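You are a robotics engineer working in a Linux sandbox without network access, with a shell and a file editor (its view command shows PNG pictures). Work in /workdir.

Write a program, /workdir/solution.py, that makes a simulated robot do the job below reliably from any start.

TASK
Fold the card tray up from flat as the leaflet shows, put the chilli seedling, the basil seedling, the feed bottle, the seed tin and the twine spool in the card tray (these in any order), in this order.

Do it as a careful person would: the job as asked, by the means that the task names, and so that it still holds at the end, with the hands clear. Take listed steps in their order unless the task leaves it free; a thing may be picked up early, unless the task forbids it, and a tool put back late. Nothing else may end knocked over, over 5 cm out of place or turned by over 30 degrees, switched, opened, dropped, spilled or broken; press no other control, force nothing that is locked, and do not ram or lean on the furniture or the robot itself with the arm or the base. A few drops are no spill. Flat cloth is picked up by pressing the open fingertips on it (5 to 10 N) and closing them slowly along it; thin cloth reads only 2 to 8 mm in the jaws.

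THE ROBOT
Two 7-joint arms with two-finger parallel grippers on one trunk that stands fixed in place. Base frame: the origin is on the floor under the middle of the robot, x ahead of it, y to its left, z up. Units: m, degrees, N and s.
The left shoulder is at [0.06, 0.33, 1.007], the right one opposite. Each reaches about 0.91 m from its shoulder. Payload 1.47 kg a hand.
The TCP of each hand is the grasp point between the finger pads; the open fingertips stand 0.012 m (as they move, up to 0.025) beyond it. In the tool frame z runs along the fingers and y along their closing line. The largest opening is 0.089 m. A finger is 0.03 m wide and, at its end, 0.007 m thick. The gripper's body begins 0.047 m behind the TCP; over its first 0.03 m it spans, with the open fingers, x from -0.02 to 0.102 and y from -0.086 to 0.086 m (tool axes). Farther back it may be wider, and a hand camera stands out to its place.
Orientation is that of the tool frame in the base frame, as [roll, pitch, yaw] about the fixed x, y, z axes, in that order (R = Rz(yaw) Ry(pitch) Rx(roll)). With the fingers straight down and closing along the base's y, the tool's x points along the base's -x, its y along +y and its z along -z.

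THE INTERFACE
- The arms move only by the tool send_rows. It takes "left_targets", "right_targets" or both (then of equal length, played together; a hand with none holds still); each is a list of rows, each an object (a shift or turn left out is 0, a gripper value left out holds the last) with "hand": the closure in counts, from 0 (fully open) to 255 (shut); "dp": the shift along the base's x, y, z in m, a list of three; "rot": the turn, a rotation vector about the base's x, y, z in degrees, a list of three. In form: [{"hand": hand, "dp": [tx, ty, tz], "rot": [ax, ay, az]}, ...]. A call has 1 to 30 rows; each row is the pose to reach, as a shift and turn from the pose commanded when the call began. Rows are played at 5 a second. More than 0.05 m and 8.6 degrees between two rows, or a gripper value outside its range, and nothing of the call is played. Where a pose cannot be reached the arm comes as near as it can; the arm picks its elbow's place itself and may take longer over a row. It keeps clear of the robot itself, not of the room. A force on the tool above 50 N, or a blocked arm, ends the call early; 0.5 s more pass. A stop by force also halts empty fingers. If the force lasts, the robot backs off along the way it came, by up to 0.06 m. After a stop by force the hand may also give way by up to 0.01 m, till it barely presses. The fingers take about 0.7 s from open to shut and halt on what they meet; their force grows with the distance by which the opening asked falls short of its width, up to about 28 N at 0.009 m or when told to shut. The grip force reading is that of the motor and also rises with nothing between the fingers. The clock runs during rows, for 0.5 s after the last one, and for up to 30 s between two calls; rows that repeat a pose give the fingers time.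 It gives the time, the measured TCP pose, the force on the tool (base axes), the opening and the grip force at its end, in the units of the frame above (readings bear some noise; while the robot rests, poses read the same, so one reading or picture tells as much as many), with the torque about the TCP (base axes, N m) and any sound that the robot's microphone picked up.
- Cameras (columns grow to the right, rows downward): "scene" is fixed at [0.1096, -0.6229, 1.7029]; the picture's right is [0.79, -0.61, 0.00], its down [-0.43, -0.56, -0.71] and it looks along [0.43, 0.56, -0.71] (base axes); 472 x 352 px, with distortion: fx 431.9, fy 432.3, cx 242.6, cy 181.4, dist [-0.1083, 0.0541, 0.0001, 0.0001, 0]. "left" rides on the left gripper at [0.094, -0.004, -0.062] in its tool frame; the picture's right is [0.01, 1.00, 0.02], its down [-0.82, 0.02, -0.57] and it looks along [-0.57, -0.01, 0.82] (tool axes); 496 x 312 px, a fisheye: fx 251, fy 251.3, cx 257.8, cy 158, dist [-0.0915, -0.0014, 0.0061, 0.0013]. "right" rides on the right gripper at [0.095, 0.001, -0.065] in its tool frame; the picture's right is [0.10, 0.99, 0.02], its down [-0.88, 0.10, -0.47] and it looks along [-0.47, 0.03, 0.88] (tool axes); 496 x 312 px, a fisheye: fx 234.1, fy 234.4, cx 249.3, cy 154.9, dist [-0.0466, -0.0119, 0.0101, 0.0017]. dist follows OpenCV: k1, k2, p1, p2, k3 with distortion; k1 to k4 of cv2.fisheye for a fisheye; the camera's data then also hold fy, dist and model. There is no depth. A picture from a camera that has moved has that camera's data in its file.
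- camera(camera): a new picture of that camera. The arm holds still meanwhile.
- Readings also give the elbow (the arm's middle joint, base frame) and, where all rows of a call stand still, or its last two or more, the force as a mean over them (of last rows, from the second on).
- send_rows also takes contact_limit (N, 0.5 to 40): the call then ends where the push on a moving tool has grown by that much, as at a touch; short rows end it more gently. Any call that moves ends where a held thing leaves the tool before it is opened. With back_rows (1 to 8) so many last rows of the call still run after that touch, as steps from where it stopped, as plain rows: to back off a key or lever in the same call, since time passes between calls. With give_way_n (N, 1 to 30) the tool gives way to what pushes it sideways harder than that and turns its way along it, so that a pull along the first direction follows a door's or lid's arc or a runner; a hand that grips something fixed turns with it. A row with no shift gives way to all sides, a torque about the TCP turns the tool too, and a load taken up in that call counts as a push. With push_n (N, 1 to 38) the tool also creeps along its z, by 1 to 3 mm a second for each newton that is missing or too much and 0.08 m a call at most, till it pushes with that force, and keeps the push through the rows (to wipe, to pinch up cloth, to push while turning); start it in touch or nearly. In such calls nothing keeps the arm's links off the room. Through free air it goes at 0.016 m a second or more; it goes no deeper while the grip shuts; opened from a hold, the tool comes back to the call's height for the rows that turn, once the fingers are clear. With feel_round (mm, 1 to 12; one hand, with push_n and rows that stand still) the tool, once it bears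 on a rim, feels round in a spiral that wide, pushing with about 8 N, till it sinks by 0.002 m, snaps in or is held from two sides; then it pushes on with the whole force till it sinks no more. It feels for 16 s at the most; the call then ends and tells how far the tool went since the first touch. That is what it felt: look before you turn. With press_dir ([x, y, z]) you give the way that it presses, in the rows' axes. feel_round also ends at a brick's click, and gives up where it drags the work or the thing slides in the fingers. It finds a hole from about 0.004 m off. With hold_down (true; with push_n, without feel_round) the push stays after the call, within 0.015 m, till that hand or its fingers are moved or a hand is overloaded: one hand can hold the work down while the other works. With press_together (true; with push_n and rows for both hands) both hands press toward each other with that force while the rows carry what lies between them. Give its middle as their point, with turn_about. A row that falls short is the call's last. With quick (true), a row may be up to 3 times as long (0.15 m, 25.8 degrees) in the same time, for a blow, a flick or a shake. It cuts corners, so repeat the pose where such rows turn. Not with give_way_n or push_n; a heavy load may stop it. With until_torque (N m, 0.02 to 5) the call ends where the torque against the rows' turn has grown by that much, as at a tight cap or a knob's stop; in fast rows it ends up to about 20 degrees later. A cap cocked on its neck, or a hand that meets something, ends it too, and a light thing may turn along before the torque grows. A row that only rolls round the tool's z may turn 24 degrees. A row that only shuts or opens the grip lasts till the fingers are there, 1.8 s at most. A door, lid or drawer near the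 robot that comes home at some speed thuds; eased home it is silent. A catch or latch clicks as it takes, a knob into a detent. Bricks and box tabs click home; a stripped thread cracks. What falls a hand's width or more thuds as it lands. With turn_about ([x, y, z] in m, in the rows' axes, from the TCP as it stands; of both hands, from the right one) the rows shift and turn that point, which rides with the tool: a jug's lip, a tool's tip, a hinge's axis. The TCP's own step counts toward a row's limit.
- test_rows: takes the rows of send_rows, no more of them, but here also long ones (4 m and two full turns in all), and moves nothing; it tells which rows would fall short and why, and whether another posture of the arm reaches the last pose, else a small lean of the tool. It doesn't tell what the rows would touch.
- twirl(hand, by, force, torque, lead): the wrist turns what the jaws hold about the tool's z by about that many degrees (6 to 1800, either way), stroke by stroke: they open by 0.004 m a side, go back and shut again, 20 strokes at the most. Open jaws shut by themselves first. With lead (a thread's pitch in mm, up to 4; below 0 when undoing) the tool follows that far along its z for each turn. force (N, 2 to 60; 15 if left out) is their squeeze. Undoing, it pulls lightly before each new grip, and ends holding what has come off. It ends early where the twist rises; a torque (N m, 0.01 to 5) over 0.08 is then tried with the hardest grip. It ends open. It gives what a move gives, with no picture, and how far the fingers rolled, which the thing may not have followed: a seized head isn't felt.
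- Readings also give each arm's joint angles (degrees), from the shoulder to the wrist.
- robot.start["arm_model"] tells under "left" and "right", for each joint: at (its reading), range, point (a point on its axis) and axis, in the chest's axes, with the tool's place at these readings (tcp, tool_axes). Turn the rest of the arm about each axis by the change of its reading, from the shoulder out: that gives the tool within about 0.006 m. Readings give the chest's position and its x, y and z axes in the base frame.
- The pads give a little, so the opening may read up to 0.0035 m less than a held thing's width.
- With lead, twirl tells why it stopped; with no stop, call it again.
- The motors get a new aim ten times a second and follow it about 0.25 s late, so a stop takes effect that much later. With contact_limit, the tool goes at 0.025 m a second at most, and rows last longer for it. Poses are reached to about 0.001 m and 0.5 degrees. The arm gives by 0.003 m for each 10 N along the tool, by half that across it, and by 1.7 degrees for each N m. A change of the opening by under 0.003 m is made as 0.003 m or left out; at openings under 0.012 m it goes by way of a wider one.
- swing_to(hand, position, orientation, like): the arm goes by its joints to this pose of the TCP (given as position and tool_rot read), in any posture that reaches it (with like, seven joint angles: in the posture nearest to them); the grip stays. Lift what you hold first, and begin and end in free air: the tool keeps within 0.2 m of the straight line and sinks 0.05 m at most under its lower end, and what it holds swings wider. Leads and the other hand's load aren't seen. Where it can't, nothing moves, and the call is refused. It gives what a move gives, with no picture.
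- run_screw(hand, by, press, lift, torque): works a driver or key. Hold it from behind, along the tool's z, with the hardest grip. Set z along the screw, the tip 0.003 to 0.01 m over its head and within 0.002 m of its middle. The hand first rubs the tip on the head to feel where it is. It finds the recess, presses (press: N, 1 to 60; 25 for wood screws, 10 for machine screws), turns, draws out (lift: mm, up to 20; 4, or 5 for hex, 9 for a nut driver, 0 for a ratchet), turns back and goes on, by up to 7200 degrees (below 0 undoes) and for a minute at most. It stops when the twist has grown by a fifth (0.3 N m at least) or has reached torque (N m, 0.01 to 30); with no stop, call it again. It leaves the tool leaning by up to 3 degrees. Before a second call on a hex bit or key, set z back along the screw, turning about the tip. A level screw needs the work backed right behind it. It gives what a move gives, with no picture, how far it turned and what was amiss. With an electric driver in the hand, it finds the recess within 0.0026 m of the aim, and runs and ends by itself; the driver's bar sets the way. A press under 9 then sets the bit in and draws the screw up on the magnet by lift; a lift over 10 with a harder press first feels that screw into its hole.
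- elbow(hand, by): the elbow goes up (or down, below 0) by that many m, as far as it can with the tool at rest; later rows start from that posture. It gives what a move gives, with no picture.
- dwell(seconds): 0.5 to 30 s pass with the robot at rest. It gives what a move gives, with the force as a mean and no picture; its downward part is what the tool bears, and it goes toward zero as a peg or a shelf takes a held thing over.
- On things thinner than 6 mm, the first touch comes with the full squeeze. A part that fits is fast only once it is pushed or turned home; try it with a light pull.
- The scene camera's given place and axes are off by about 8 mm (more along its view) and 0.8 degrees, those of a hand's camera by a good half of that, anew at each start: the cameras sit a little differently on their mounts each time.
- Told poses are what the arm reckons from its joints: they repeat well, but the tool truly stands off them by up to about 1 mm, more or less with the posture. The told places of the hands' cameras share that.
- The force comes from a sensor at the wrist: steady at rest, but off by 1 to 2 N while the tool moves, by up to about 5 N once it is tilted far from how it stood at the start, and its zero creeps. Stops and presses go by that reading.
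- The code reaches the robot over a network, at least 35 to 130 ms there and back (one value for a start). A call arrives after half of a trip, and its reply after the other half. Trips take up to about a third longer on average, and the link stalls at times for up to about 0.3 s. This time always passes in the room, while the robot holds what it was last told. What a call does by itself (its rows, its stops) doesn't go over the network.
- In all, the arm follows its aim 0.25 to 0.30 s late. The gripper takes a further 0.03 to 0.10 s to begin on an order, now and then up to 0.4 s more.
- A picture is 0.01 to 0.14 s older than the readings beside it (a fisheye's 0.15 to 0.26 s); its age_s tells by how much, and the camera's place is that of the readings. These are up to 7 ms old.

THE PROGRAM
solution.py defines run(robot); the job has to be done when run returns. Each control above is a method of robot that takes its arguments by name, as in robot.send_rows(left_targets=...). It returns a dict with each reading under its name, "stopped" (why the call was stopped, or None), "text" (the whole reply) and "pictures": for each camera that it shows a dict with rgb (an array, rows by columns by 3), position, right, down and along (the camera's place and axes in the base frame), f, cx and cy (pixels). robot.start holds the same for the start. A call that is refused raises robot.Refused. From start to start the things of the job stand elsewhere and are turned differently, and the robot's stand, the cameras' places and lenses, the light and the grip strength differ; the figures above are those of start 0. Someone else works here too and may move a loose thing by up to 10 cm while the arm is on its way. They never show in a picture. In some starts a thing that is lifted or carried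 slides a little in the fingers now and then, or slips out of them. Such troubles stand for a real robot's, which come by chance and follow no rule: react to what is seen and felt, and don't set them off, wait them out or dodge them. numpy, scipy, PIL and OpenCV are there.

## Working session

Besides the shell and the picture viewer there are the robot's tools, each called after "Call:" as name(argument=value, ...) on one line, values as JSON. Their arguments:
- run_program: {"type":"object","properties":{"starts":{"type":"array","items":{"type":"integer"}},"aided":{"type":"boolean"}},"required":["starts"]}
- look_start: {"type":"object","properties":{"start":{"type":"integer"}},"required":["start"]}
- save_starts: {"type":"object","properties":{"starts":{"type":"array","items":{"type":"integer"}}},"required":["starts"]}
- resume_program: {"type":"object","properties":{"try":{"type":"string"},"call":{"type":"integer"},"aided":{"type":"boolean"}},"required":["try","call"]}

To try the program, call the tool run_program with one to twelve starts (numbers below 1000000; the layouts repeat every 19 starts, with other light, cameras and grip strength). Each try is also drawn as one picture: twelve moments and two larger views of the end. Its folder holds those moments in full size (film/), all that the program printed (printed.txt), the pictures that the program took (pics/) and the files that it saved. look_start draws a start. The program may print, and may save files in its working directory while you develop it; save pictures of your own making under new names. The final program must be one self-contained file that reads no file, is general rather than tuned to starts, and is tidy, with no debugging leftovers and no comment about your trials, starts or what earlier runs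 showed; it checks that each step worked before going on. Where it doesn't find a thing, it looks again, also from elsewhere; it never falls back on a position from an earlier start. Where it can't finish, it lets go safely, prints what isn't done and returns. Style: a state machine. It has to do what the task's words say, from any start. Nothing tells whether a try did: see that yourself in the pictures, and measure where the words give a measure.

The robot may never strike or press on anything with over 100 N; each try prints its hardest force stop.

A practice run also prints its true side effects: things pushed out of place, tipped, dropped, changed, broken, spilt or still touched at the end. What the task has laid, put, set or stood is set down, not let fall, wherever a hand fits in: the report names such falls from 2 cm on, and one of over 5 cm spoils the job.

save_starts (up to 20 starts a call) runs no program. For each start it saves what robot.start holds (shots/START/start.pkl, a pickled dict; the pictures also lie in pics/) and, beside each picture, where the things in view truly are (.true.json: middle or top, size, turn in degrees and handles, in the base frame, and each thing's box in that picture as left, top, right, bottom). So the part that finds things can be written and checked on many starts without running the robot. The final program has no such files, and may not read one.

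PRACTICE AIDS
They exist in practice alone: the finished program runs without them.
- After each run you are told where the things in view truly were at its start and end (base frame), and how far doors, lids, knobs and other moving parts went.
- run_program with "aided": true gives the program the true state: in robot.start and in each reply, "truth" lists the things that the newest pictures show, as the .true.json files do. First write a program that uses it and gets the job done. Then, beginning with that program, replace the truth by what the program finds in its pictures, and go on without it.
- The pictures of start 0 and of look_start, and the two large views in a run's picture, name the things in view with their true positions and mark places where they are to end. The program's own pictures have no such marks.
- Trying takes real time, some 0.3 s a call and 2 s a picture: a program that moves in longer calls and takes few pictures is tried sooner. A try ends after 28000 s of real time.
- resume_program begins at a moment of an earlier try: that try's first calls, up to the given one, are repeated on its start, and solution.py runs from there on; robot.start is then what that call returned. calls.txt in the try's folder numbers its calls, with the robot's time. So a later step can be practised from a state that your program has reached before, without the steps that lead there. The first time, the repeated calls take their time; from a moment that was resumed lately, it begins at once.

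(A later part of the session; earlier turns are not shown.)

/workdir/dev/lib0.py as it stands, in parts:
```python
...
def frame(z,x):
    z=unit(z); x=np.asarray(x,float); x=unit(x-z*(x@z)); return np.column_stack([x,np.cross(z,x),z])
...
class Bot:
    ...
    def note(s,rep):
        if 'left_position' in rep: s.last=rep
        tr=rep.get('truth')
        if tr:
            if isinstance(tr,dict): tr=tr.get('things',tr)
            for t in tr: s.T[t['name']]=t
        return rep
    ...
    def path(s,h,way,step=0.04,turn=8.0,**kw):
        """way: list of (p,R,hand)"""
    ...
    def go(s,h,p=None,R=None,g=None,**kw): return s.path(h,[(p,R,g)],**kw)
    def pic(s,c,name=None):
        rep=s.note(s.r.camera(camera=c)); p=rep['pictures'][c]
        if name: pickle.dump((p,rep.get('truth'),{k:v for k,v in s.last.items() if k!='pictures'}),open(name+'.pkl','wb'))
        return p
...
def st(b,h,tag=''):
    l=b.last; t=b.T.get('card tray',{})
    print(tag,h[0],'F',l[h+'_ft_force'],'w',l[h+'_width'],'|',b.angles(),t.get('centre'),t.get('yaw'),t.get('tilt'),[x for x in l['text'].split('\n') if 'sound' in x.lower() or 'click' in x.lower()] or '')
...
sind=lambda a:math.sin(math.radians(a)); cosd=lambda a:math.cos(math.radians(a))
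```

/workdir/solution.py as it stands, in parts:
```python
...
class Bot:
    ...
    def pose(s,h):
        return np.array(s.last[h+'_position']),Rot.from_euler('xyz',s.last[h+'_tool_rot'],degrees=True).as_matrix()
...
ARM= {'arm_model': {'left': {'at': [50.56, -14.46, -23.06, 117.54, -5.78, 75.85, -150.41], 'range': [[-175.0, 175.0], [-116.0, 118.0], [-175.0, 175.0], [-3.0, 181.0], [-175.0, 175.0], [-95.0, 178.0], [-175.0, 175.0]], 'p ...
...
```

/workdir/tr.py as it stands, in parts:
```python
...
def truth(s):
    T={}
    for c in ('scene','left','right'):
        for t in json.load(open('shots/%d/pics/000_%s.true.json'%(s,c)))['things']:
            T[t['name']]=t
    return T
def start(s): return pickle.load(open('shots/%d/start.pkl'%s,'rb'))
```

```bash
cd /workdir; cat $(dev/L)/log.txt
```

```text
  stopped right stopped in row 6 (right hand): the force on the tool changed by as much as 
hold r F [-9.3, -9.8, 32.2] w 0.0 |  [0.51, 0.21, 0.735] -90.0 0 
  stopped left stopped in row 9 (left hand): the force on the tool changed by as much as w
touch l F [0.1, 0.1, 0.0] w 0.0 |  [0.51, 0.211, 0.735] -90.0 0 
[0.3761 0.2092 0.7336] 0.3805
dn l F [-3.0, -0.2, 3.0] w 0.0 |  [0.51, 0.211, 0.735] -90.0 0 
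[ 0.0007  0.0002 -0.0004] l F [-5.2, -0.9, 2.2] w 0.0 |  [0.511, 0.211, 0.735] -90.0 0 
[ 0.0011  0.0002 -0.0005] l F [-7.5, 0.6, 4.1] w 0.0 |  [0.511, 0.211, 0.735] -90.0 0 
[ 0.0023  0.0004 -0.0004] l F [-8.0, 0.5, 2.2] w 0.0 |  [0.512, 0.211, 0.735] -90.0 0 
[ 0.0024  0.0006 -0.0006] l F [-10.4, 0.7, 3.8] w 0.0 |  [0.512, 0.211, 0.735] -90.0 0 
[ 0.0055  0.0009 -0.0002] l F [-8.9, -0.8, 1.1] w 0.0 |  [0.515, 0.212, 0.735] -90.0 0 
[ 0.0059  0.001  -0.0002] l F [-11.2, 0.2, 2.3] w 0.0 |  [0.515, 0.212, 0.735] -90.0 0 
[0.0085 0.0011 0.    ] l F [-10.1, 0.5, 0.2] w 0.0 |  [0.518, 0.212, 0.735] -90.0 0 
[ 0.0089  0.0012 -0.0001] l F [-12.1, 0.4, 0.1] w 0.0 |  [0.518, 0.212, 0.735] -90.0 0 
[0.0109 0.0013 0.    ] l F [-12.1, 0.3, 0.8] w 0.0 |  [0.52, 0.212, 0.735] -90.0 0 
[ 0.0114  0.0011 -0.    ] l F [-14.2, 0.3, 0.8] w 0.0 |  [0.52, 0.212, 0.735] -90.0 0 
hold r F [2.1, -2.3, 30.5] w 0.0 |  [0.52, 0.212, 0.735] -90.0 0 
2 [0.0114 0.0011 0.0014] l F [-13.1, 0.1, -0.4] w 0.0 | fw=2 [0.52, 0.212, 0.735] -90.0 0 
4 [0.0113 0.0013 0.0029] l F [-12.8, -0.1, -0.7] w 0.0 | fw=3 [0.52, 0.212, 0.735] -90.0 0 
6 [0.0118 0.0013 0.0049] l F [-12.9, -0.1, -0.7] w 0.0 | fw=5 [0.52, 0.212, 0.735] -90.0 0 
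8 [0.012  0.0014 0.0064] l F [-13.3, 0.2, -0.1] w 0.0 | fw=7 [0.52, 0.212, 0.735] -90.0 0 
10 [0.0123 0.0013 0.0081] l F [-12.8, -0.2, -1.3] w 0.0 | fw=9 [0.52, 0.212, 0.735] -90.0 0 
12 [0.0123 0.0013 0.0097] l F [-12.5, -0.2, -1.6] w 0.0 | fw=10 [0.52, 0.212, 0.735] -90.0 0 
15 [0.0131 0.0014 0.0115] l F [-14.0, 0.2, -1.5] w 0.0 | fw=12 [0.52, 0.212, 0.735] -90.0 0 
20 [0.0141 0.0015 0.0155] l F [-13.8, 0.3, -1.5] w 0.0 | fw=16 [0.521, 0.212, 0.735] -90.0 0 
25 [0.0159 0.0015 0.0194] l F [-14.9, 0.4, -0.1] w 0.0 | fw=21 [0.521, 0.212, 0.735] -90.0 0 
30 [0.0183 0.0016 0.0246] l F [-14.4, 0.5, 1.1] w 0.0 | fw=26 [0.521, 0.212, 0.735] -90.0 0 
35 [0.0203 0.0014 0.0285] l F [-14.5, 0.8, 2.6] w 0.0 | fw=31 [0.521, 0.212, 0.735] -90.0 0 
40 [0.0233 0.0016 0.0322] l F [-15.7, 1.8, 5.3] w 0.0 | fw=36 [0.521, 0.212, 0.735] -90.0 0 
50 [0.0314 0.0015 0.041 ] l F [-13.1, 2.3, 7.7] w 0.0 | fw=48 [0.521, 0.212, 0.735] -90.0 0 
60 [0.0407 0.0017 0.0475] l F [-11.2, 4.5, 10.7] w 0.0 | fw=60 [0.521, 0.212, 0.735] -90.0 0 
70 [0.0504 0.0019 0.0523] l F [-7.9, 4.4, 10.9] w 0.0 | fw=72 [0.521, 0.212, 0.735] -90.0 0 
80 [0.0604 0.0017 0.0549] l F [-5.6, 4.0, 10.1] w 0.0 | fw=82 [0.521, 0.212, 0.735] -90.0 0 
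90 [0.0701 0.0015 0.0558] l F [-3.2, 3.1, 8.2] w 0.0 | fw=92 [0.521, 0.212, 0.735] -90.0 0 
90 l F [-3.2, 2.2, 8.2] w 0.0 | fw=84 [0.521, 0.212, 0.735] -90.0 0 
90 l F [-3.1, 2.6, 6.2] w 0.0 | fw=77 [0.521, 0.212, 0.735] -90.0 0 
90 l F [-2.6, 2.0, 2.9] w 0.0 | fw=68 [0.521, 0.212, 0.735] -90.0 0 
90 l F [0.3, 0.1, 0.0] w 0.0 | fw=46 [0.521, 0.212, 0.735] -90.0 0 
90 l F [0.1, -0.2, -0.1] w 0.0 | fw=46 [0.521, 0.212, 0.735] -90.0 0 
90 l F [0.0, 0.2, -0.1] w 0.0 | fw=46 [0.521, 0.212, 0.735] -90.0 0 
90 l F [0.0, 0.2, 0.1] w 0.0 | fw=46 [0.521, 0.212, 0.735] -90.0 0 
90 l F [-0.1, 0.2, -0.3] w 0.0 | fw=46 [0.521, 0.212, 0.735] -90.0 0 
dwell l F [0.0, 0.1, -0.1] w 0.0 | fw=46 [0.521, 0.212, 0.735] -90.0 0 
```

```bash
cd /workdir; tail -1 $(dev/L)/calls.txt; cat > dev/e3.py <<'E'
def run(robot):
    b=Bot(robot)
    z0=0.7337
    RL=frame([0,-0.3,-1],Y)
    c=np.array(b.T['card tray']['centre']); L,W,_=b.T['card tray']['size']
    hx=c[0]-W/2
    tip=RL@np.array([0.015,0.005*np.sign(RL[0,1]),0.025])
    def P(a,r=0.045): return np.array([hx-r*cosd(a)-0.003*sind(a),c[1]+0.07,z0+0.003+r*sind(a)-0.003*cosd(a)])-tip
    b.go('left',b.cmd['left'][0]+[-0.03,0,0.01])
    b.go('left',P(90)+[-0.06,0,0.02],RL)
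    b.go('left',P(90)+[-0.06,0,0])
    for top,hold in ((90,0),(90,0),(90,20),(110,0),(130,0),(130,20),(150,0),(165,0)):
        arc=[(P(a),None,None) for a in range(90,top+1,5)]
        b.path('left',arc,step=0.01); st(b,'left',f'at {top}')
        if hold: b.note(robot.dwell(seconds=hold)); st(b,'left','held')
        b.path('left',arc[::-1]+[(P(90)-0.06*X,None,None)],step=0.01); st(b,'left',f'   free')
    b.note(robot.dwell(seconds=30)); st(b,'left','later')
    b.pic('left')
E
cat dev/lib0.py dev/e3.py > solution.py
```

```text
57 93.1 s dwell
```

Call:
resume_program(try="008_start8", call=57, aided=true)

```text
start 8: the program ran to its end; ended at 219 s after 23 calls; force stops 0; side effects: order tray is still touched; picture: runs/009_start8/film.png
truly, at the start (base frame, m): card tray middle [0.506, 0.206, 0.735], turned -90.0 degrees; chilli seedling middle [0.479, -0.139, 0.779], turned 141.0 degrees; card tray inside top [0.51, 0.206, 0.737], turned -90.0 degrees; basil seedling middle [0.512, -0.209, 0.779], turned 135.0 degrees; feed bottle middle [0.617, -0.101, 0.781], turned -22.0 degrees; seed tin middle [0.547, -0.115, 0.762], turned 144.0 degrees; twine spool middle [0.586, -0.198, 0.765], turned -144.0 degrees; card tray front wall middle [0.405, 0.205, 0.735], turned to 0.0 degrees (shut 90.0, open 0.0); parts board middle [0.548, -0.161, 0.738], turned -81.0 degrees; card tray left front ear middle [0.405, 0.34, 0.735], turned to 0.0 degrees (shut 90.0, open 0.0); card tray right front ear middle [0.407, 0.071, 0.735], turned to 0.0 degrees (shut 90.0, open 0.0); card tray right inner wall middle [0.507, 0.011, 0.735], turned to 0.0 degrees (shut 90.0, open 0.0); card tray left outer wall middle [0.505, 0.34, 0.735],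 turned to 0.0 degrees (shut 90.0, open 0.0); card tray right outer wall middle [0.507, 0.073, 0.735], turned to 0.0 degrees (shut 90.0, open 0.0); card tray right wall top middle [0.507, 0.041, 0.735], turned to 0.0 degrees (shut 90.0, open 0.0); card tray left wall top middle [0.505, 0.371, 0.735], turned to 0.0 degrees (shut 90.0, open 0.0)
truly, at the end (base frame, m): card tray middle [0.521, 0.213, 0.735], turned -89.0 degrees; chilli seedling middle [0.479, -0.139, 0.779], turned 141.0 degrees; card tray inside top [0.525, 0.213, 0.737], turned -89.0 degrees; basil seedling middle [0.512, -0.209, 0.779], turned 135.0 degrees; feed bottle middle [0.617, -0.101, 0.781], turned -22.0 degrees; seed tin middle [0.547, -0.115, 0.762], turned 144.0 degrees; twine spool middle [0.586, -0.198, 0.765], turned -144.0 degrees; card tray back wall middle [0.621, 0.214, 0.735], turned to 0.0 degrees (shut 90.0, open 0.0); card tray front wall middle [0.428, 0.212, 0.755], turned to 45.5 degrees (shut 90.0, open 0.0); card tray left front ear middle [0.428, 0.347, 0.754], turned to 0.0 degrees (shut 90.0, open 0.0); card tray right outer wall middle [0.522, 0.079, 0.735], turned to 0.0 degrees (shut 90.0, open 0.0); card tray right back ear middle [0.621, 0.079, 0.735], turned to 0.0 degrees (shut 90.0, open 0.0); card tray left outer wall middle [0.519, 0.347, 0.735], turned to 0.0 degrees (shut 90.0, open 0.0); card tray left back ear middle [0.619, 0.348, 0.735], turned to 0.1 degrees (shut 90.0, open 0.0); card tray right wall top middle [0.522, 0.048, 0.735], turned to -0.0 degrees (shut 90.0, open 0.0); card tray left wall top middle [0.519, 0.378, 0.735], turned to -0.0 degrees (shut 90.0, open 0.0)
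truly, parts that move: card tray front wall turns from 90 (shut) to 0 (open) degrees: 0 at the start, 0 to 91.9 on the way, 45.5 at the end; card tray left front ear turns from 90 (shut) to 0 (open) degrees: 0 at the start, 0 to 0 on the way, 0 at the end; card tray right front ear turns from 90 (shut) to 0 (open) degrees: 0 at the start, 0 to 0 on the way, 0 at the end; card tray right inner wall turns from 90 (shut) to 0 (open) degrees: 0 at the start, 0 to 0 on the way, -0 at the end; card tray left outer wall turns from 90 (shut) to 0 (open) degrees: 0 at the start, 0 to 0.1 on the way, 0 at the end; card tray right outer wall turns from 90 (shut) to 0 (open) degrees: 0 at the start, 0 to 0 on the way, 0 at the end; card tray right wall top turns from 90 (shut) to 0 (open) degrees: 0 at the start, 0 to 0 on the way, -0 at the end; card tray left wall top turns from 90 (shut) to 0 (open) degrees: 0 at the start, 0 to 0 on the way, -0 at the end
```

```bash
cd /workdir; cat $(dev/L)/log.txt
```

```text
at 90 l F [-0.1, 0.2, 0.0] w 0.0 | fw=46 [0.521, 0.212, 0.735] -90.0 0 
   free l F [0.0, 0.2, 0.1] w 0.0 | fw=46 [0.521, 0.212, 0.735] -90.0 0 
at 90 l F [-0.3, 0.2, 0.2] w 0.0 | fw=46 [0.521, 0.212, 0.735] -90.0 0 
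   free l F [0.2, 0.2, -0.1] w 0.0 | fw=46 [0.521, 0.212, 0.735] -90.0 0 
at 90 l F [0.1, 0.3, 0.0] w 0.0 | fw=46 [0.521, 0.212, 0.735] -90.0 0 
held l F [0.0, 0.3, 0.2] w 0.0 | fw=46 [0.521, 0.213, 0.735] -90.0 0 
   free l F [0.2, 0.1, -0.1] w 0.0 | fw=46 [0.521, 0.213, 0.735] -90.0 0 
at 110 l F [-0.1, 0.2, 0.1] w 0.0 | fw=46 [0.521, 0.213, 0.735] -90.0 0 
   free l F [0.0, -0.1, 0.3] w 0.0 | fw=46 [0.521, 0.213, 0.735] -90.0 0 
at 130 l F [-0.1, -0.1, 0.1] w 0.0 | fw=46 [0.521, 0.213, 0.735] -90.0 0 
   free l F [0.1, 0.3, 0.0] w 0.0 | fw=46 [0.521, 0.213, 0.735] -90.0 0 
at 130 l F [-0.1, 0.1, 0.0] w 0.0 | fw=46 [0.521, 0.213, 0.735] -90.0 0 
held l F [0.1, 0.1, 0.3] w 0.0 | fw=46 [0.521, 0.213, 0.735] -90.0 0 
   free l F [-0.2, -0.1, -0.1] w 0.0 | fw=46 [0.521, 0.213, 0.735] -90.0 0 
at 150 l F [0.2, 0.1, 0.3] w 0.0 | fw=46 [0.521, 0.213, 0.735] -90.0 0 
   free l F [0.0, 0.0, 0.3] w 0.0 | fw=46 [0.521, 0.213, 0.735] -90.0 0 
at 165 l F [0.1, 0.1, 0.3] w 0.0 | fw=46 [0.521, 0.213, 0.735] -90.0 0 
   free l F [0.4, 0.2, -0.2] w 0.0 | fw=46 [0.521, 0.213, 0.735] -89.0 0 
later l F [0.3, 0.1, -0.2] w 0.0 | fw=46 [0.521, 0.213, 0.735] -89.0 0 
```

```bash
cd /workdir; sed -i 's/P(90)+\[-0.06,0,0\]/P(90)+[-0.06,0,-0.02]/; s/arc=\[(P(a),None,None) for a in range(90,top+1,5)\]/arc=[(P(a),None,None) for a in range(40,top+1,5)]/; s/P(90)-0.06\*X/P(90)+[-0.06,0,-0.02]/' dev/e3.py; cat dev/lib0.py dev/e3.py > solution.py
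```

```text
(no output)
```

Call:
resume_program(try="008_start8", call=57, aided=true)

```text
start 8: the program ran to its end; ended at 241 s after 23 calls; force stops 0; side effects: order tray is still touched; picture: runs/010_start8/film.png
truly, at the start (base frame, m): card tray middle [0.506, 0.206, 0.735], turned -90.0 degrees; chilli seedling middle [0.479, -0.139, 0.779], turned 141.0 degrees; card tray inside top [0.51, 0.206, 0.737], turned -90.0 degrees; basil seedling middle [0.512, -0.209, 0.779], turned 135.0 degrees; feed bottle middle [0.617, -0.101, 0.781], turned -22.0 degrees; seed tin middle [0.547, -0.115, 0.762], turned 144.0 degrees; twine spool middle [0.586, -0.198, 0.765], turned -144.0 degrees; card tray front wall middle [0.405, 0.205, 0.735], turned to 0.0 degrees (shut 90.0, open 0.0); parts board middle [0.548, -0.161, 0.738], turned -81.0 degrees; card tray left front ear middle [0.405, 0.34, 0.735], turned to 0.0 degrees (shut 90.0, open 0.0); card tray right front ear middle [0.407, 0.071, 0.735], turned to 0.0 degrees (shut 90.0, open 0.0); card tray right inner wall middle [0.507, 0.011, 0.735], turned to 0.0 degrees (shut 90.0, open 0.0); card tray left outer wall middle [0.505, 0.34, 0.735], turned to 0.0 degrees (shut 90.0, open 0.0); card tray right outer wall middle [0.507, 0.073, 0.735], turned to 0.0 degrees (shut 90.0, open 0.0); card tray right wall top middle [0.507, 0.041, 0.735], turned to 0.0 degrees (shut 90.0, open 0.0); card tray left wall top middle [0.505, 0.371, 0.735], turned to 0.0 degrees (shut 90.0, open 0.0)
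truly, at the end (base frame, m): card tray middle [0.521, 0.213, 0.735], turned -90.0 degrees; chilli seedling middle [0.479, -0.139, 0.779], turned 141.0 degrees; card tray inside top [0.525, 0.213, 0.737], turned -90.0 degrees; basil seedling middle [0.512, -0.209, 0.779], turned 135.0 degrees; feed bottle middle [0.617, -0.101, 0.781], turned -22.0 degrees; seed tin middle [0.547, -0.115, 0.762], turned 144.0 degrees; twine spool middle [0.586, -0.198, 0.765], turned -144.0 degrees; card tray back wall middle [0.622, 0.214, 0.735], turned to 0.0 degrees (shut 90.0, open 0.0); card tray left front ear middle [0.43, 0.344, 0.759], turned to -24.3 degrees (shut 90.0, open 0.0); card tray front wall middle [0.443, 0.213, 0.763], turned to 79.6 degrees (shut 90.0, open 0.0); card tray right outer wall middle [0.521, 0.08, 0.735], turned to 0.0 degrees (shut 90.0, open 0.0); card tray right back ear middle [0.621, 0.079, 0.735], turned to 0.0 degrees (shut 90.0, open 0.0); card tray left outer wall middle [0.52, 0.347, 0.735], turned to 0.0 degrees (shut 90.0, open 0.0); card tray left back ear middle [0.62, 0.348, 0.735], turned to 0.1 degrees (shut 90.0, open 0.0); card tray right wall top middle [0.522, 0.048, 0.735], turned to -0.0 degrees (shut 90.0, open 0.0); card tray left wall top middle [0.52, 0.378, 0.735], turned to -0.0 degrees (shut 90.0, open 0.0)
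truly, parts that move: card tray front wall turns from 90 (shut) to 0 (open) degrees: 0 at the start, 0 to 149.7 on the way, 79.6 at the end; card tray left front ear turns from 90 (shut) to 0 (open) degrees: 0 at the start, -34.9 to 0 on the way, -24.3 at the end; card tray right front ear turns from 90 (shut) to 0 (open) degrees: 0 at the start, 0 to 0 on the way, 0 at the end; card tray right inner wall turns from 90 (shut) to 0 (open) degrees: 0 at the start, 0 to 0 on the way, 0 at the end; card tray left outer wall turns from 90 (shut) to 0 (open) degrees: 0 at the start, 0 to 0.1 on the way, 0 at the end; card tray right outer wall turns from 90 (shut) to 0 (open) degrees: 0 at the start, 0 to 0 on the way, 0 at the end; card tray right wall top turns from 90 (shut) to 0 (open) degrees: 0 at the start, 0 to 0 on the way, -0 at the end; card tray left wall top turns from 90 (shut) to 0 (open) degrees: 0 at the start, 0 to 0 on the way, -0 at the end
```

```bash
cd /workdir; cat $(dev/L)/log.txt
```

```text
at 90 l F [-3.1, 0.6, -0.1] w 0.0 | fw=91 [0.521, 0.212, 0.735] -90.0 0 
   free l F [0.2, -0.1, 0.2] w 0.0 | fw=43 [0.521, 0.212, 0.735] -90.0 0 
at 90 l F [-3.3, 0.7, 1.9] w 0.0 | fw=90 [0.521, 0.212, 0.735] -90.0 0 
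   free l F [-0.1, 0.1, 0.2] w 0.0 | fw=42 [0.521, 0.212, 0.735] -90.0 0 
at 90 l F [-3.1, -0.5, -1.0] w 0.0 | fw=90 [0.521, 0.213, 0.735] -90.0 0 
held l F [-3.0, 0.1, -0.8] w 0.0 | fw=90 [0.521, 0.213, 0.735] -90.0 0 
   free l F [-0.2, 0.3, 0.4] w 0.0 | fw=42 [0.521, 0.213, 0.735] -90.0 0 
at 110 l F [-4.3, -0.3, -0.2] w 0.0 | fw=107 [0.521, 0.213, 0.735] -90.0 0 
   free l F [0.0, 0.1, -0.1] w 0.0 | fw=43 [0.521, 0.213, 0.735] -90.0 0 
at 130 l F [-4.2, 0.0, 0.8] w 0.0 | fw=126 [0.521, 0.213, 0.735] -90.0 0 
   free l F [0.2, 0.1, 0.3] w 0.0 | fw=50 [0.521, 0.213, 0.735] -90.0 0 
at 130 l F [-3.7, 0.5, 0.7] w 0.0 | fw=127 [0.521, 0.213, 0.735] -90.0 0 
held l F [-3.5, 0.8, 0.7] w 0.0 | fw=127 [0.521, 0.213, 0.735] -90.0 0 
   free l F [0.1, 0.3, 0.0] w 0.0 | fw=60 [0.521, 0.213, 0.735] -90.0 0 
at 150 l F [-7.7, 0.4, 7.4] w 0.0 | fw=141 lfe=-11 [0.521, 0.213, 0.735] -90.0 0 
   free l F [0.1, 0.0, 0.2] w 0.0 | fw=62 lfe=-1 [0.521, 0.213, 0.735] -90.0 0 
at 165 l F [-12.5, -0.5, 18.9] w 0.0 | fw=150 lfe=-35 [0.521, 0.213, 0.735] -90.0 0 
   free l F [-0.3, -0.1, 0.4] w 0.0 | fw=80 lfe=-24 [0.521, 0.213, 0.735] -90.0 0 
later l F [0.0, 0.2, 0.0] w 0.0 | fw=80 lfe=-24 [0.521, 0.213, 0.735] -90.0 0 
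```

```bash
cd /workdir; cat > dev/cam.py <<'E'
import numpy as np, cv2
def project(c,P):
    d=np.asarray(P,float)-c['position']
    x,y,z=d@c['right'],d@c['down'],d@c['along']; k=c['dist']
    if c['model']=='fisheye':
        r=np.hypot(x,y)+1e-12; t=np.arctan2(r,z); t2=t*t
        s=t*(1+t2*(k[0]+t2*(k[1]+t2*(k[2]+t2*k[3]))))/r; u,v=x*s,y*s; ok=t<1.15
    else:
        zz=np.maximum(z,1e-3);x,y=x/zz,y/zz; r2=x*x+y*y; s=1+r2*(k[0]+r2*(k[1]+r2*k[4]))
        u=x*s+2*k[2]*x*y+k[3]*(r2+2*x*x); v=y*s+k[2]*(r2+2*y*y)+2*k[3]*x*y; ok=(z>0)&(r2<1.2)
    return np.where(ok,c['f']*u+c['cx'],-9),np.where(ok,c['fy']*v+c['cy'],-9)
def ortho(c,z,x0=0.1,x1=1.1,y0=-0.45,y1=0.65,res=0.003):
    xs=np.arange(x1,x0,-res); ys=np.arange(y1,y0,-res)
    Yg,Xg=np.meshgrid(ys,xs); u,v=project(c,np.dstack([Xg,Yg,Xg*0+z]))
    return cv2.remap(c['rgb'],u.astype('f4'),v.astype('f4'),cv2.INTER_LINEAR)
E
python3 - <<'E'
import sys; sys.path.insert(0,'dev')
from cam import *; from tr import *
ims=[]
for s in range(19):
    d=start(s); T=truth(s); z=T['card tray']['foot_top_z'][0]
    a=ortho(d['pictures']['left'],z)[:,:,::-1].copy()
    for x in (0.3,0.5,0.7,0.9):
        for y in (-0.2,0,0.2,0.4): cv2.circle(a,(int((0.65-y)/.003),int((1.1-x)/.003)),2,(0,255,255),-1)
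    cv2.putText(a,str(s),(5,25),0,0.9,(0,255,255),2); ims.append(a)
ims.append(ims[0]*0)
cv2.imwrite('v/m.png',np.vstack([np.hstack(ims[i*5:i*5+5]) for i in range(4)]))
E
```

```text
(no output)
```

View /workdir/v/m.png

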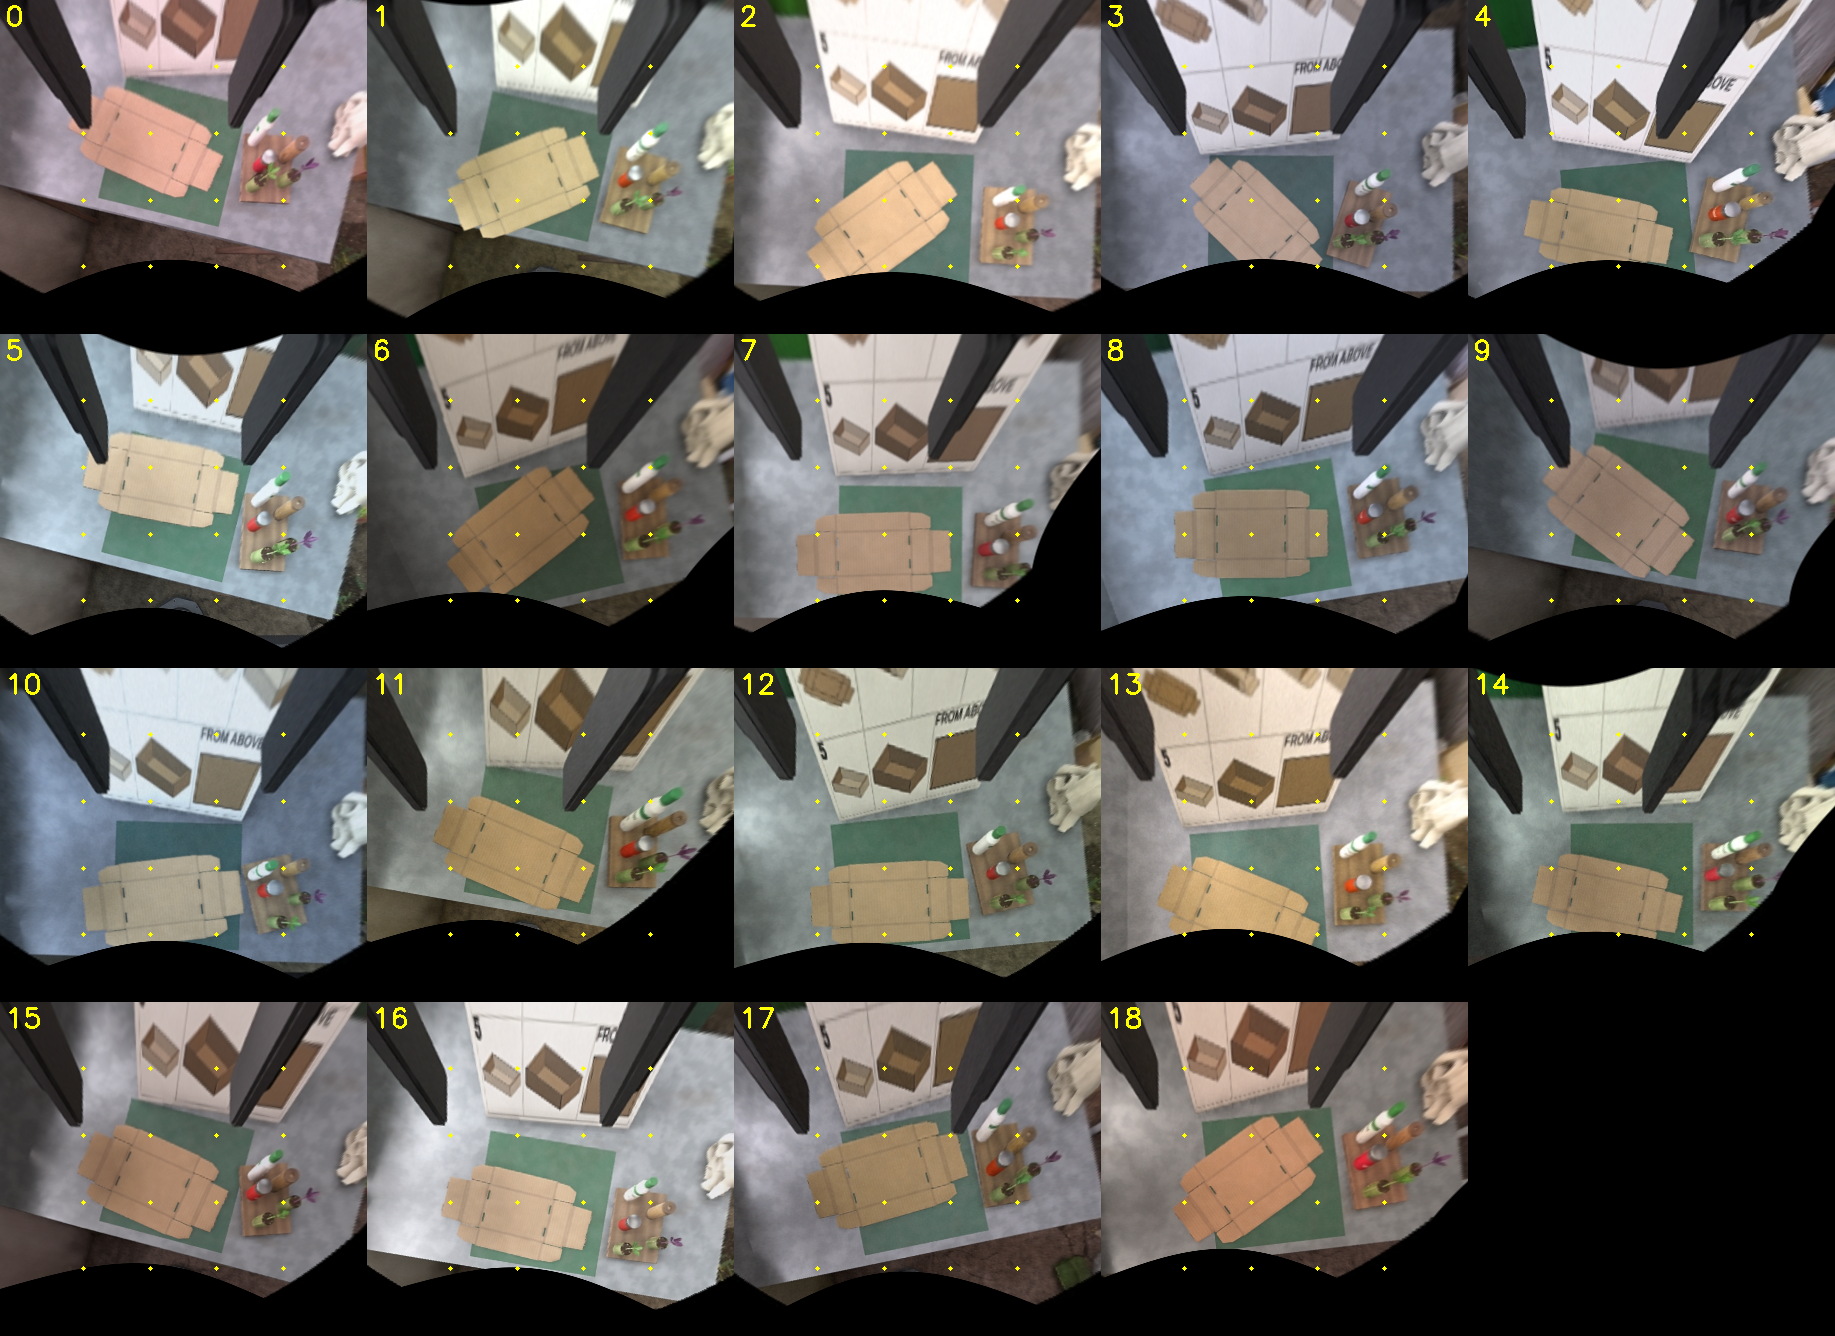

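```bash
cd /workdir; mkdir -p src; cat > src/00_head.py <<'E'
"""Fold a roll-end card tray from its flat blank and pack five small things into it."""
import math

import cv2
import numpy as np
from scipy import ndimage, optimize
from scipy.spatial.transform import Rotation

X, Y, Z = np.eye(3)
HANDS = ("left", "right")


class Trouble(Exception):
    """A step did not come out as it should."""


def sind(a):
    return np.sin(np.radians(a))


def cosd(a):
    return np.cos(np.radians(a))


def unit(v):
    v = np.asarray(v, float)
    return v / np.linalg.norm(v)


def turn(axis, degrees):
    return Rotation.from_rotvec(unit(axis) * math.radians(degrees)).as_matrix()


def turn_between(a, b):
    """The rotation vector, in degrees, that takes orientation a to b."""
    return np.degrees(Rotation.from_matrix(b @ a.T).as_rotvec())


def upright(azimuth):
    """Fingers straight down, the hand's camera toward this compass angle."""
    x = np.array([cosd(azimuth), sind(azimuth), 0.0])
    return np.column_stack([x, np.cross(-Z, x), -Z])


def leaning(rot, toward, degrees):
    """The orientation with the wrist tipped toward a level direction."""
    return turn(np.cross(Z, toward), degrees) @ rot


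E
cat > src/10_arm.py <<'E'
# ---------------------------------------------------------------- arms

OPEN = 0.089
FINGER_HALF_WIDTH = 0.015
FINGER_END = 0.006


def tip_length(width):
    """How far the fingertips stand beyond the TCP: they swing on 55 mm links."""
    return math.sqrt(0.055 ** 2 - (width / 2 - 0.009) ** 2) - 0.0293


class Kinematics:
    """One arm's joint model, to judge reach and to pick elbow-up postures."""

    def __init__(self, start, hand):
        model, chest = start["arm_model"][hand], np.array(start["chest position"])
        self.at, self.range = np.radians(model["at"]), np.radians(model["range"])
        self.points = np.array(model["point"]) + chest
        self.axes = np.array([unit(a) for a in model["axis"]])
        self.cross = [np.cross(np.eye(3), a) for a in self.axes]
        self.tcp, self.rot = np.array(model["tcp"]) + chest, np.array(model["tool_axes"]).T
        self.shoulder = self.points[0]

    def forward(self, q):
        rot, shift, points, axes = np.eye(3), np.zeros(3), [], []
        for point, axis, k, d in zip(self.points, self.axes, self.cross, q - self.at):
            points.append(rot @ point + shift)
            axes.append(rot @ axis)
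            step = np.eye(3) + math.sin(d) * k + (1 - math.cos(d)) * k @ k
            shift, rot = shift + rot @ (point - step @ point), rot @ step
        return rot @ self.tcp + shift, rot @ self.rot, np.array(points), np.array(axes)

    def posture(self, pos, rot):
        """Joint angles in degrees for this pose, or None where it is out of reach."""
        wrist = pos - 0.25 * rot[:, 2] - self.shoulder
        q = np.array([self.axes[0, 2] * math.atan2(wrist[1], wrist[0]), 0.3, 0, 1.5, 0, 1.2, 0])
        centring = np.array([0, 0, 0.3, 0, 0.1, 0, 0])
        for i in range(45):
            at, at_rot, points, axes = self.forward(q)
            error = np.r_[pos - at, 0.3 * np.radians(turn_between(at_rot, rot))]
            jac = np.vstack([np.cross(axes, at - points).T, 0.3 * axes.T])
            inverse = jac.T @ np.linalg.inv(jac @ jac.T + 4e-4 * np.eye(6))
            dq = inverse @ error
            if i < 32:
                dq -= (np.eye(7) - inverse @ jac) @ (centring * q)
            q = q + dq / max(1, np.abs(dq).max() / 0.4)
            q[6] = (q[6] + math.pi) % (2 * math.pi) - math.pi
            q[:6] = np.clip(q[:6], self.range[:6, 0] + 0.03, self.range[:6, 1] - 0.03)
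        return np.degrees(q) if np.linalg.norm(error) < 5e-4 else None

    def reaches(self, pos, rot, spare=0.02):
        return self.posture(pos + spare * unit((pos - self.shoulder) * [1, 1, 0]), rot) is not None


class Arm:
    """One arm. Its places are those of the point midway between the fingertips' ends."""

    def __init__(self, rig, hand):
        self.rig, self.hand = rig, hand
        self.model = Kinematics(rig.robot.start, hand)
        self.opening = self.read("width")
        self.aim = self.tcp()
        self.pressing = False

    def read(self, name):
        return self.rig.reply[f"{self.hand}_{name}"]

    def tcp(self):
        rot = Rotation.from_euler("xyz", self.read("tool_rot"), degrees=True).as_matrix()
        return np.array(self.read("position")), rot

    def force(self):
        return np.array(self.read("ft_force"))

    def tip(self):
        pos, rot = self.tcp()
        return pos + rot[:, 2] * tip_length(self.read("width"))

    def aimed_tip(self):
        return self.aim[0] + self.aim[1][:, 2] * tip_length(self.opening)

    def _rows(self, way, step):
        tip, rot, width = self.aimed_tip(), self.aim[1], self.opening
        for to_tip, to_rot, to_width in way:
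            to_tip = tip if to_tip is None else np.asarray(to_tip, float)
            to_rot = rot if to_rot is None else to_rot
            to_width = width if to_width is None else float(np.clip(to_width, 0, OPEN))
            spin = turn_between(rot, to_rot)
            count = max(1, math.ceil(np.linalg.norm(to_tip - tip) / step),
                        math.ceil(np.linalg.norm(spin) / 8), math.ceil(abs(to_width - width) / step))
            for part in np.arange(1, count + 1) / count:
                r = Rotation.from_rotvec(np.radians(spin) * part).as_matrix() @ rot
                w = width + (to_width - width) * part
                yield tip + (to_tip - tip) * part - r[:, 2] * tip_length(w), r, w
            tip, rot, width = to_tip, to_rot, to_width

    def follow(self, way, step=0.035, **options):
        """Go through (place, orientation, opening) points; None keeps the last. Tells why it stopped."""
        rows = list(self._rows(way, step))
        if self.pressing:
            self.aim, self.pressing = self.tcp(), False
        for first in range(0, len(rows), 30):
            part, targets = rows[first:first + 30], []
            for pos, rot, width in part:
                row = {"dp": (pos - self.aim[0]).tolist(), "rot": turn_between(self.aim[1], rot).tolist()}
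                if width != self.opening:
                    row["hand"], self.opening = round(255 * (1 - width / OPEN)), width
                targets.append(row)
            reply = self.rig.call("send_rows", **{self.hand + "_targets": targets}, **options)
            self.aim = part[-1][:2]
            adrift = np.linalg.norm(self.force()) < 1.0 and np.linalg.norm(self.tcp()[0] - self.aim[0]) > 0.002
            if reply["stopped"] or adrift or "push_n" in options:
                self.aim = self.tcp()
            if reply["stopped"]:
                return reply["stopped"]
        return None

    def go(self, tip=None, rot=None, width=None, **options):
        return self.follow([(tip, rot, width)], **options)

    def shift(self, by, **options):
        return self.go(self.aimed_tip() + by, **options)

    def swing(self, tip, rot):
        """Go by the joints, through free air, into the elbow-up posture for a pose."""
        pos = tip - rot[:, 2] * tip_length(self.opening)
        like = self.model.posture(pos, rot)
        if like is None:
            raise Trouble(f"the {self.hand} arm cannot reach {np.round(tip, 2)}")
        self.rig.call("swing_to", hand=self.hand, position=pos.tolist(), like=like.tolist(),
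                      orientation=Rotation.from_matrix(rot).as_euler("xyz", degrees=True).tolist())
        self.aim = self.tcp()

    def touch_down(self, depth, force=2.0):
        """Go down gently until the fingers bear on something; gives their height there."""
        if not self.shift(-depth * Z, step=0.002, contact_limit=force):
            raise Trouble(f"the {self.hand} hand felt nothing under it")
        return self.tip()[2]

    def press_down(self, force):
        self.follow([(None, None, None)] * 8, push_n=force, hold_down=True, press_dir=[0, 0, -1])
        self.pressing = True


class Rig:
    """The robot and its newest readings."""

    def __init__(self, robot):
        self.robot, self.reply = robot, robot.start
        self.clicks = 0
        self.left, self.right = (Arm(self, hand) for hand in HANDS)

    def call(self, control, **arguments):
        reply = getattr(self.robot, control)(**arguments)
        if "left_position" in reply:
            self.reply = reply
        self.clicks += "click" in reply["text"].lower()
        return reply


E
python3 - <<'E' > dev/dbg.py
import pickle
d=pickle.load(open('shots/0/start.pkl','rb'))
print('ARM=',repr({'arm_model':d['arm_model'],'chest position':d['chest position']}))
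E
cat >> dev/dbg.py <<'E'
import pickle, traceback
np.set_printoptions(precision=4,suppress=True,linewidth=200)
_log=open('log.txt','w'); _full=open('full.txt','w'); TR={}; NC=[0]
def log(*a):
    s=' '.join(str(x) for x in a)+'\n'; _log.write(s); _log.flush(); _full.write('## '+s)
print=log
def _note(rep):
    for t in rep.get('truth') or []: TR[t['name']]=t
def angles():
    return ' '.join('%s=%.0f'%(''.join(w[0] for w in n.split()[2:]),t['now']) for n,t in sorted(TR.items()) if abs(t.get('now',0))>1.5)
def tinfo():
    t=TR.get('card tray',{}); return '%s %s %s t%s'%(angles(),t.get('centre'),t.get('yaw'),t.get('tilt'))
_call=Rig.call
def _dcall(self,control,**a):
    rep=_call(self,control,**a); _note(rep); NC[0]+=1
    extra=[l for l in rep['text'].split('\n') if not l.startswith(('left','right','chest','clock'))]
    h='left' if 'left_targets' in a or a.get('hand')=='left' or a.get('camera')=='left' else 'right'
    r=self.reply
    _full.write('%d %s %s t=%s p%s F%s w%s g%s q%s | %s %s\n'%(NC[0],control,h,r['clock'],getattr(self,h).tip(),r[h+'_ft_force'],r[h+'_width'],r[h+'_finger_force'],np.round(r[h+'_joint angles']).astype(int),tinfo(),extra if control!='camera' else ''));_full.flush()
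    if control=='camera':
        pickle.dump({'pic':rep['pictures'][a['camera']],'cam':a['camera'],'truth':rep.get('truth'),'reply':{k:v for k,v in r.items() if k!='pictures'}},open('p%03d.pkl'%NC[0],'wb'))
    elif extra and 'as much as was asked' not in extra[0]: log('  [%d]'%NC[0],h,[e[:220] for e in extra])
    return rep
Rig.call=_dcall
def st(arm,tag=''):
    log('[%d]'%NC[0],tag,arm.hand[0],arm.tip(),'F',arm.force(),'w',arm.read('width'),'|',tinfo())
def devrig(robot,n0=0):
    NC[0]=n0
    if 'arm_model' not in robot.start: robot.start.update(ARM)
    if 'left_position' not in robot.start:
        robot.start.update(robot.dwell(seconds=0.5)); NC[0]+=1
    _note(robot.start); return Rig(robot)
E
cat > dev/mk <<'E'
#!/bin/bash
cd /workdir; cat src/[0-8]*.py dev/dbg.py "$@" > solution.py; python3 -m py_compile solution.py
E
chmod +x dev/mk
cat > dev/f1.py <<'E'
class TT:
    def __init__(s,h,z0): s.h=h; s.z0=z0; s.update()
    def update(s):
        t=TR['card tray']; s.L,s.W=t['size'][:2]; s.yaw=t['yaw']+90; s.o=np.array([*t['centre'][:2],s.z0]); s.R=turn(Z,s.yaw); s.x,s.y=s.R[:,0],s.R[:,1]
    def at(s,x,y,z): return s.o+s.R@[x,y,z]
    def loc(s,p): return s.R.T@(p-s.o)
def rise(arm,t,z=0.1):
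    p=arm.tip(); arm.go([p[0],p[1],max(p[2],t.z0+z)])
def hold(arm,t,x,y,force,lean=20):
    s=1 if arm.hand=='left' else -1
    R=leaning(upright(t.yaw),s*t.y,lean)
    rise(arm,t)
    arm.go(t.at(x,y,0.1),R,0); arm.go(t.at(x,y,0.015)); arm.touch_down(0.02); arm.press_down(force); st(arm,'hold'); t.update()
def lift_wall(arm,t,s,y,top=80,N=17):
    "s=-1 front, +1 back"
    R=upright(t.yaw+90); out=s*t.x
    e=t.W/2+t.h+FINGER_END+0.004
    rise(arm,t); arm.go(t.at(s*e,y,0.1),R,0); arm.go(t.at(s*e,y,0.01)); arm.touch_down(0.02)
    arm.shift(-out*0.007-0.0003*Z,step=0.003)
    for i in range(6):
        f=arm.force(); need=N-f@out
        if need<1.5: break
        d=min(need*0.0012,0.008)
        arm.shift(-out*d+Z*(f[2]-2)*0.0003,step=0.003); st(arm,'  load')
    p0=arm.aimed_tip(); r=t.h-0.008
    for a0,a1 in ((0,10),(10,20),(20,40),(40,top)):
        arm.follow([(p0-out*r*(1-cosd(a))+Z*(r+0.008*a/90)*sind(a),None,None) for a in np.arange(a0+2.5,a1+.1,2.5)]); st(arm,f'  lift {a1}')
    arm.shift(0.03*Z+0.01*out,step=0.005); st(arm,'released'); t.update()
def overfold(arm,t,s,y,top,wait=0,r=0.042):
    def P(a): return t.at(s*(t.W/2+r*cosd(a)+0.0015*sind(a)+FINGER_END),y,0.0015+r*sind(a)-0.0015*cosd(a))
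    rise(arm,t,0.08); e=t.W/2+t.h+0.015
    arm.follow([(t.at(s*e,y,0.08),None,None),(t.at(s*e,y,0.015),None,None)])
    arm.follow([(t.at(s*(t.W/2+0.035),y,0.018),None,None)]+[(P(a),None,None) for a in range(90,top+1,5)],step=0.008); st(arm,f'over {top}')
    if wait: arm.rig.call('dwell',seconds=wait); st(arm,'  held')
    arm.follow([(P(a),None,None) for a in range(top,89,-10)]+[(t.at(s*(t.W/2+0.04),y,0.04),None,None)],step=0.01); st(arm,'  free')
E
cat > dev/e4.py <<'E'
def run(robot):
    g=devrig(robot); t=TT(0.056,0.7336); l,r=g.left,g.right
    l.swing(t.at(-0.1,0.1,0.2),upright(90)); r.swing(t.at(0,-0.2,0.2),upright(0))
    g.call('camera',camera='left')
    hold(r,t,0.035,-0.05,32)
    lift_wall(l,t,-1,-0.05)
    for top,w in ((120,0),(130,0),(140,0),(150,0),(160,0),(170,0),(170,10)):
        overfold(l,t,-1,0.07,top,w)
    g.call('dwell',seconds=20); st(l,'later')
    g.call('camera',camera='left')
E
dev/mk dev/f1.py dev/e4.py
```

```text
(no output)
```

Call:
run_program(starts=[8], aided=true)

```text
start 8: the program ran to its end; ended at 145 s after 53 calls; force stops 0; side effects: order tray is still touched; picture: runs/011_start8/film.png
truly, at the start (base frame, m): card tray middle [0.506, 0.206, 0.735], turned -90.0 degrees; chilli seedling middle [0.479, -0.139, 0.779], turned 141.0 degrees; card tray inside top [0.51, 0.206, 0.737], turned -90.0 degrees; basil seedling middle [0.512, -0.209, 0.779], turned 135.0 degrees; feed bottle middle [0.617, -0.101, 0.781], turned -22.0 degrees; seed tin middle [0.547, -0.115, 0.762], turned 144.0 degrees; twine spool middle [0.586, -0.198, 0.765], turned -144.0 degrees; card tray front wall middle [0.405, 0.205, 0.735], turned to 0.0 degrees (shut 90.0, open 0.0); parts board middle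 [0.548, -0.161, 0.738], turned -81.0 degrees; card tray left front ear middle [0.405, 0.34, 0.735], turned to 0.0 degrees (shut 90.0, open 0.0); card tray right front ear middle [0.407, 0.071, 0.735], turned to 0.0 degrees (shut 90.0, open 0.0); card tray right inner wall middle [0.507, 0.011, 0.735], turned to 0.0 degrees (shut 90.0, open 0.0); card tray left outer wall middle [0.505, 0.34, 0.735], turned to 0.0 degrees (shut 90.0, open 0.0); card tray right outer wall middle [0.507, 0.073, 0.735], turned to 0.0 degrees (shut 90.0, open 0.0); card tray right wall top middle [0.507, 0.041, 0.735], turned to 0.0 degrees (shut 90.0, open 0.0); card tray left wall top middle [0.505, 0.371, 0.735], turned to 0.0 degrees (shut 90.0, open 0.0)
truly, at the end (base frame, m): card tray middle [0.532, 0.211, 0.735], turned -94.0 degrees; chilli seedling middle [0.479, -0.139, 0.779], turned 141.0 degrees; card tray inside top [0.537, 0.211, 0.737], turned -94.0 degrees; basil seedling middle [0.512, -0.209, 0.779], turned 135.0 degrees; feed bottle middle [0.617, -0.101, 0.781], turned -22.0 degrees; seed tin middle [0.547, -0.115, 0.762], turned 144.0 degrees; twine spool middle [0.586, -0.198, 0.765], turned -144.0 degrees; card tray right outer wall middle [0.522, 0.078, 0.735], turned to 0.0 degrees (shut 90.0, open 0.0); card tray front wall middle [0.46, 0.217, 0.763], turned to 90.6 degrees (shut 90.0, open 0.0); card tray left front ear middle [0.455, 0.348, 0.762], turned to -25.7 degrees (shut 90.0, open 0.0); card tray back wall middle [0.633, 0.204, 0.735], turned to 0.0 degrees (shut 90.0, open 0.0); card tray right back ear middle [0.621, 0.07, 0.735], turned to 0.1 degrees (shut 90.0, open 0.0); card tray right wall top middle [0.52, 0.047, 0.735], turned to -0.0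 degrees (shut 90.0, open 0.0); card tray right front ear middle [0.436, 0.087, 0.762], turned to -25.7 degrees (shut 90.0, open 0.0); card tray right inner wall middle [0.518, 0.016, 0.735], turned to -0.0 degrees (shut 90.0, open 0.0); card tray left outer wall middle [0.542, 0.344, 0.735], turned to 0.0 degrees (shut 90.0, open 0.0)
truly, parts that move: card tray front wall turns from 90 (shut) to 0 (open) degrees: 0 at the start, 0 to 152.5 on the way, 90.6 at the end; card tray left front ear turns from 90 (shut) to 0 (open) degrees: 0 at the start, -50.7 to 0 on the way, -25.7 at the end; card tray right front ear turns from 90 (shut) to 0 (open) degrees: 0 at the start, -50.7 to 0.1 on the way, -25.7 at the end; card tray right inner wall turns from 90 (shut) to 0 (open) degrees: 0 at the start, 0 to 0 on the way, -0 at the end; card tray left outer wall turns from 90 (shut) to 0 (open) degrees: 0 at the start, 0 to 0.2 on the way, 0 at the end; card tray right outer wall turns from 90 (shut) to 0 (open) degrees: 0 at the start, 0 to 0.1 on the way, 0 at the end; card tray right wall top turns from 90 (shut) to 0 (open) degrees: 0 at the start, 0 to 0 on the way, -0 at the end; card tray left wall top turns from 90 (shut) to 0 (open) degrees: 0 at the start, 0 to 0 on the way, 0 at the end
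```

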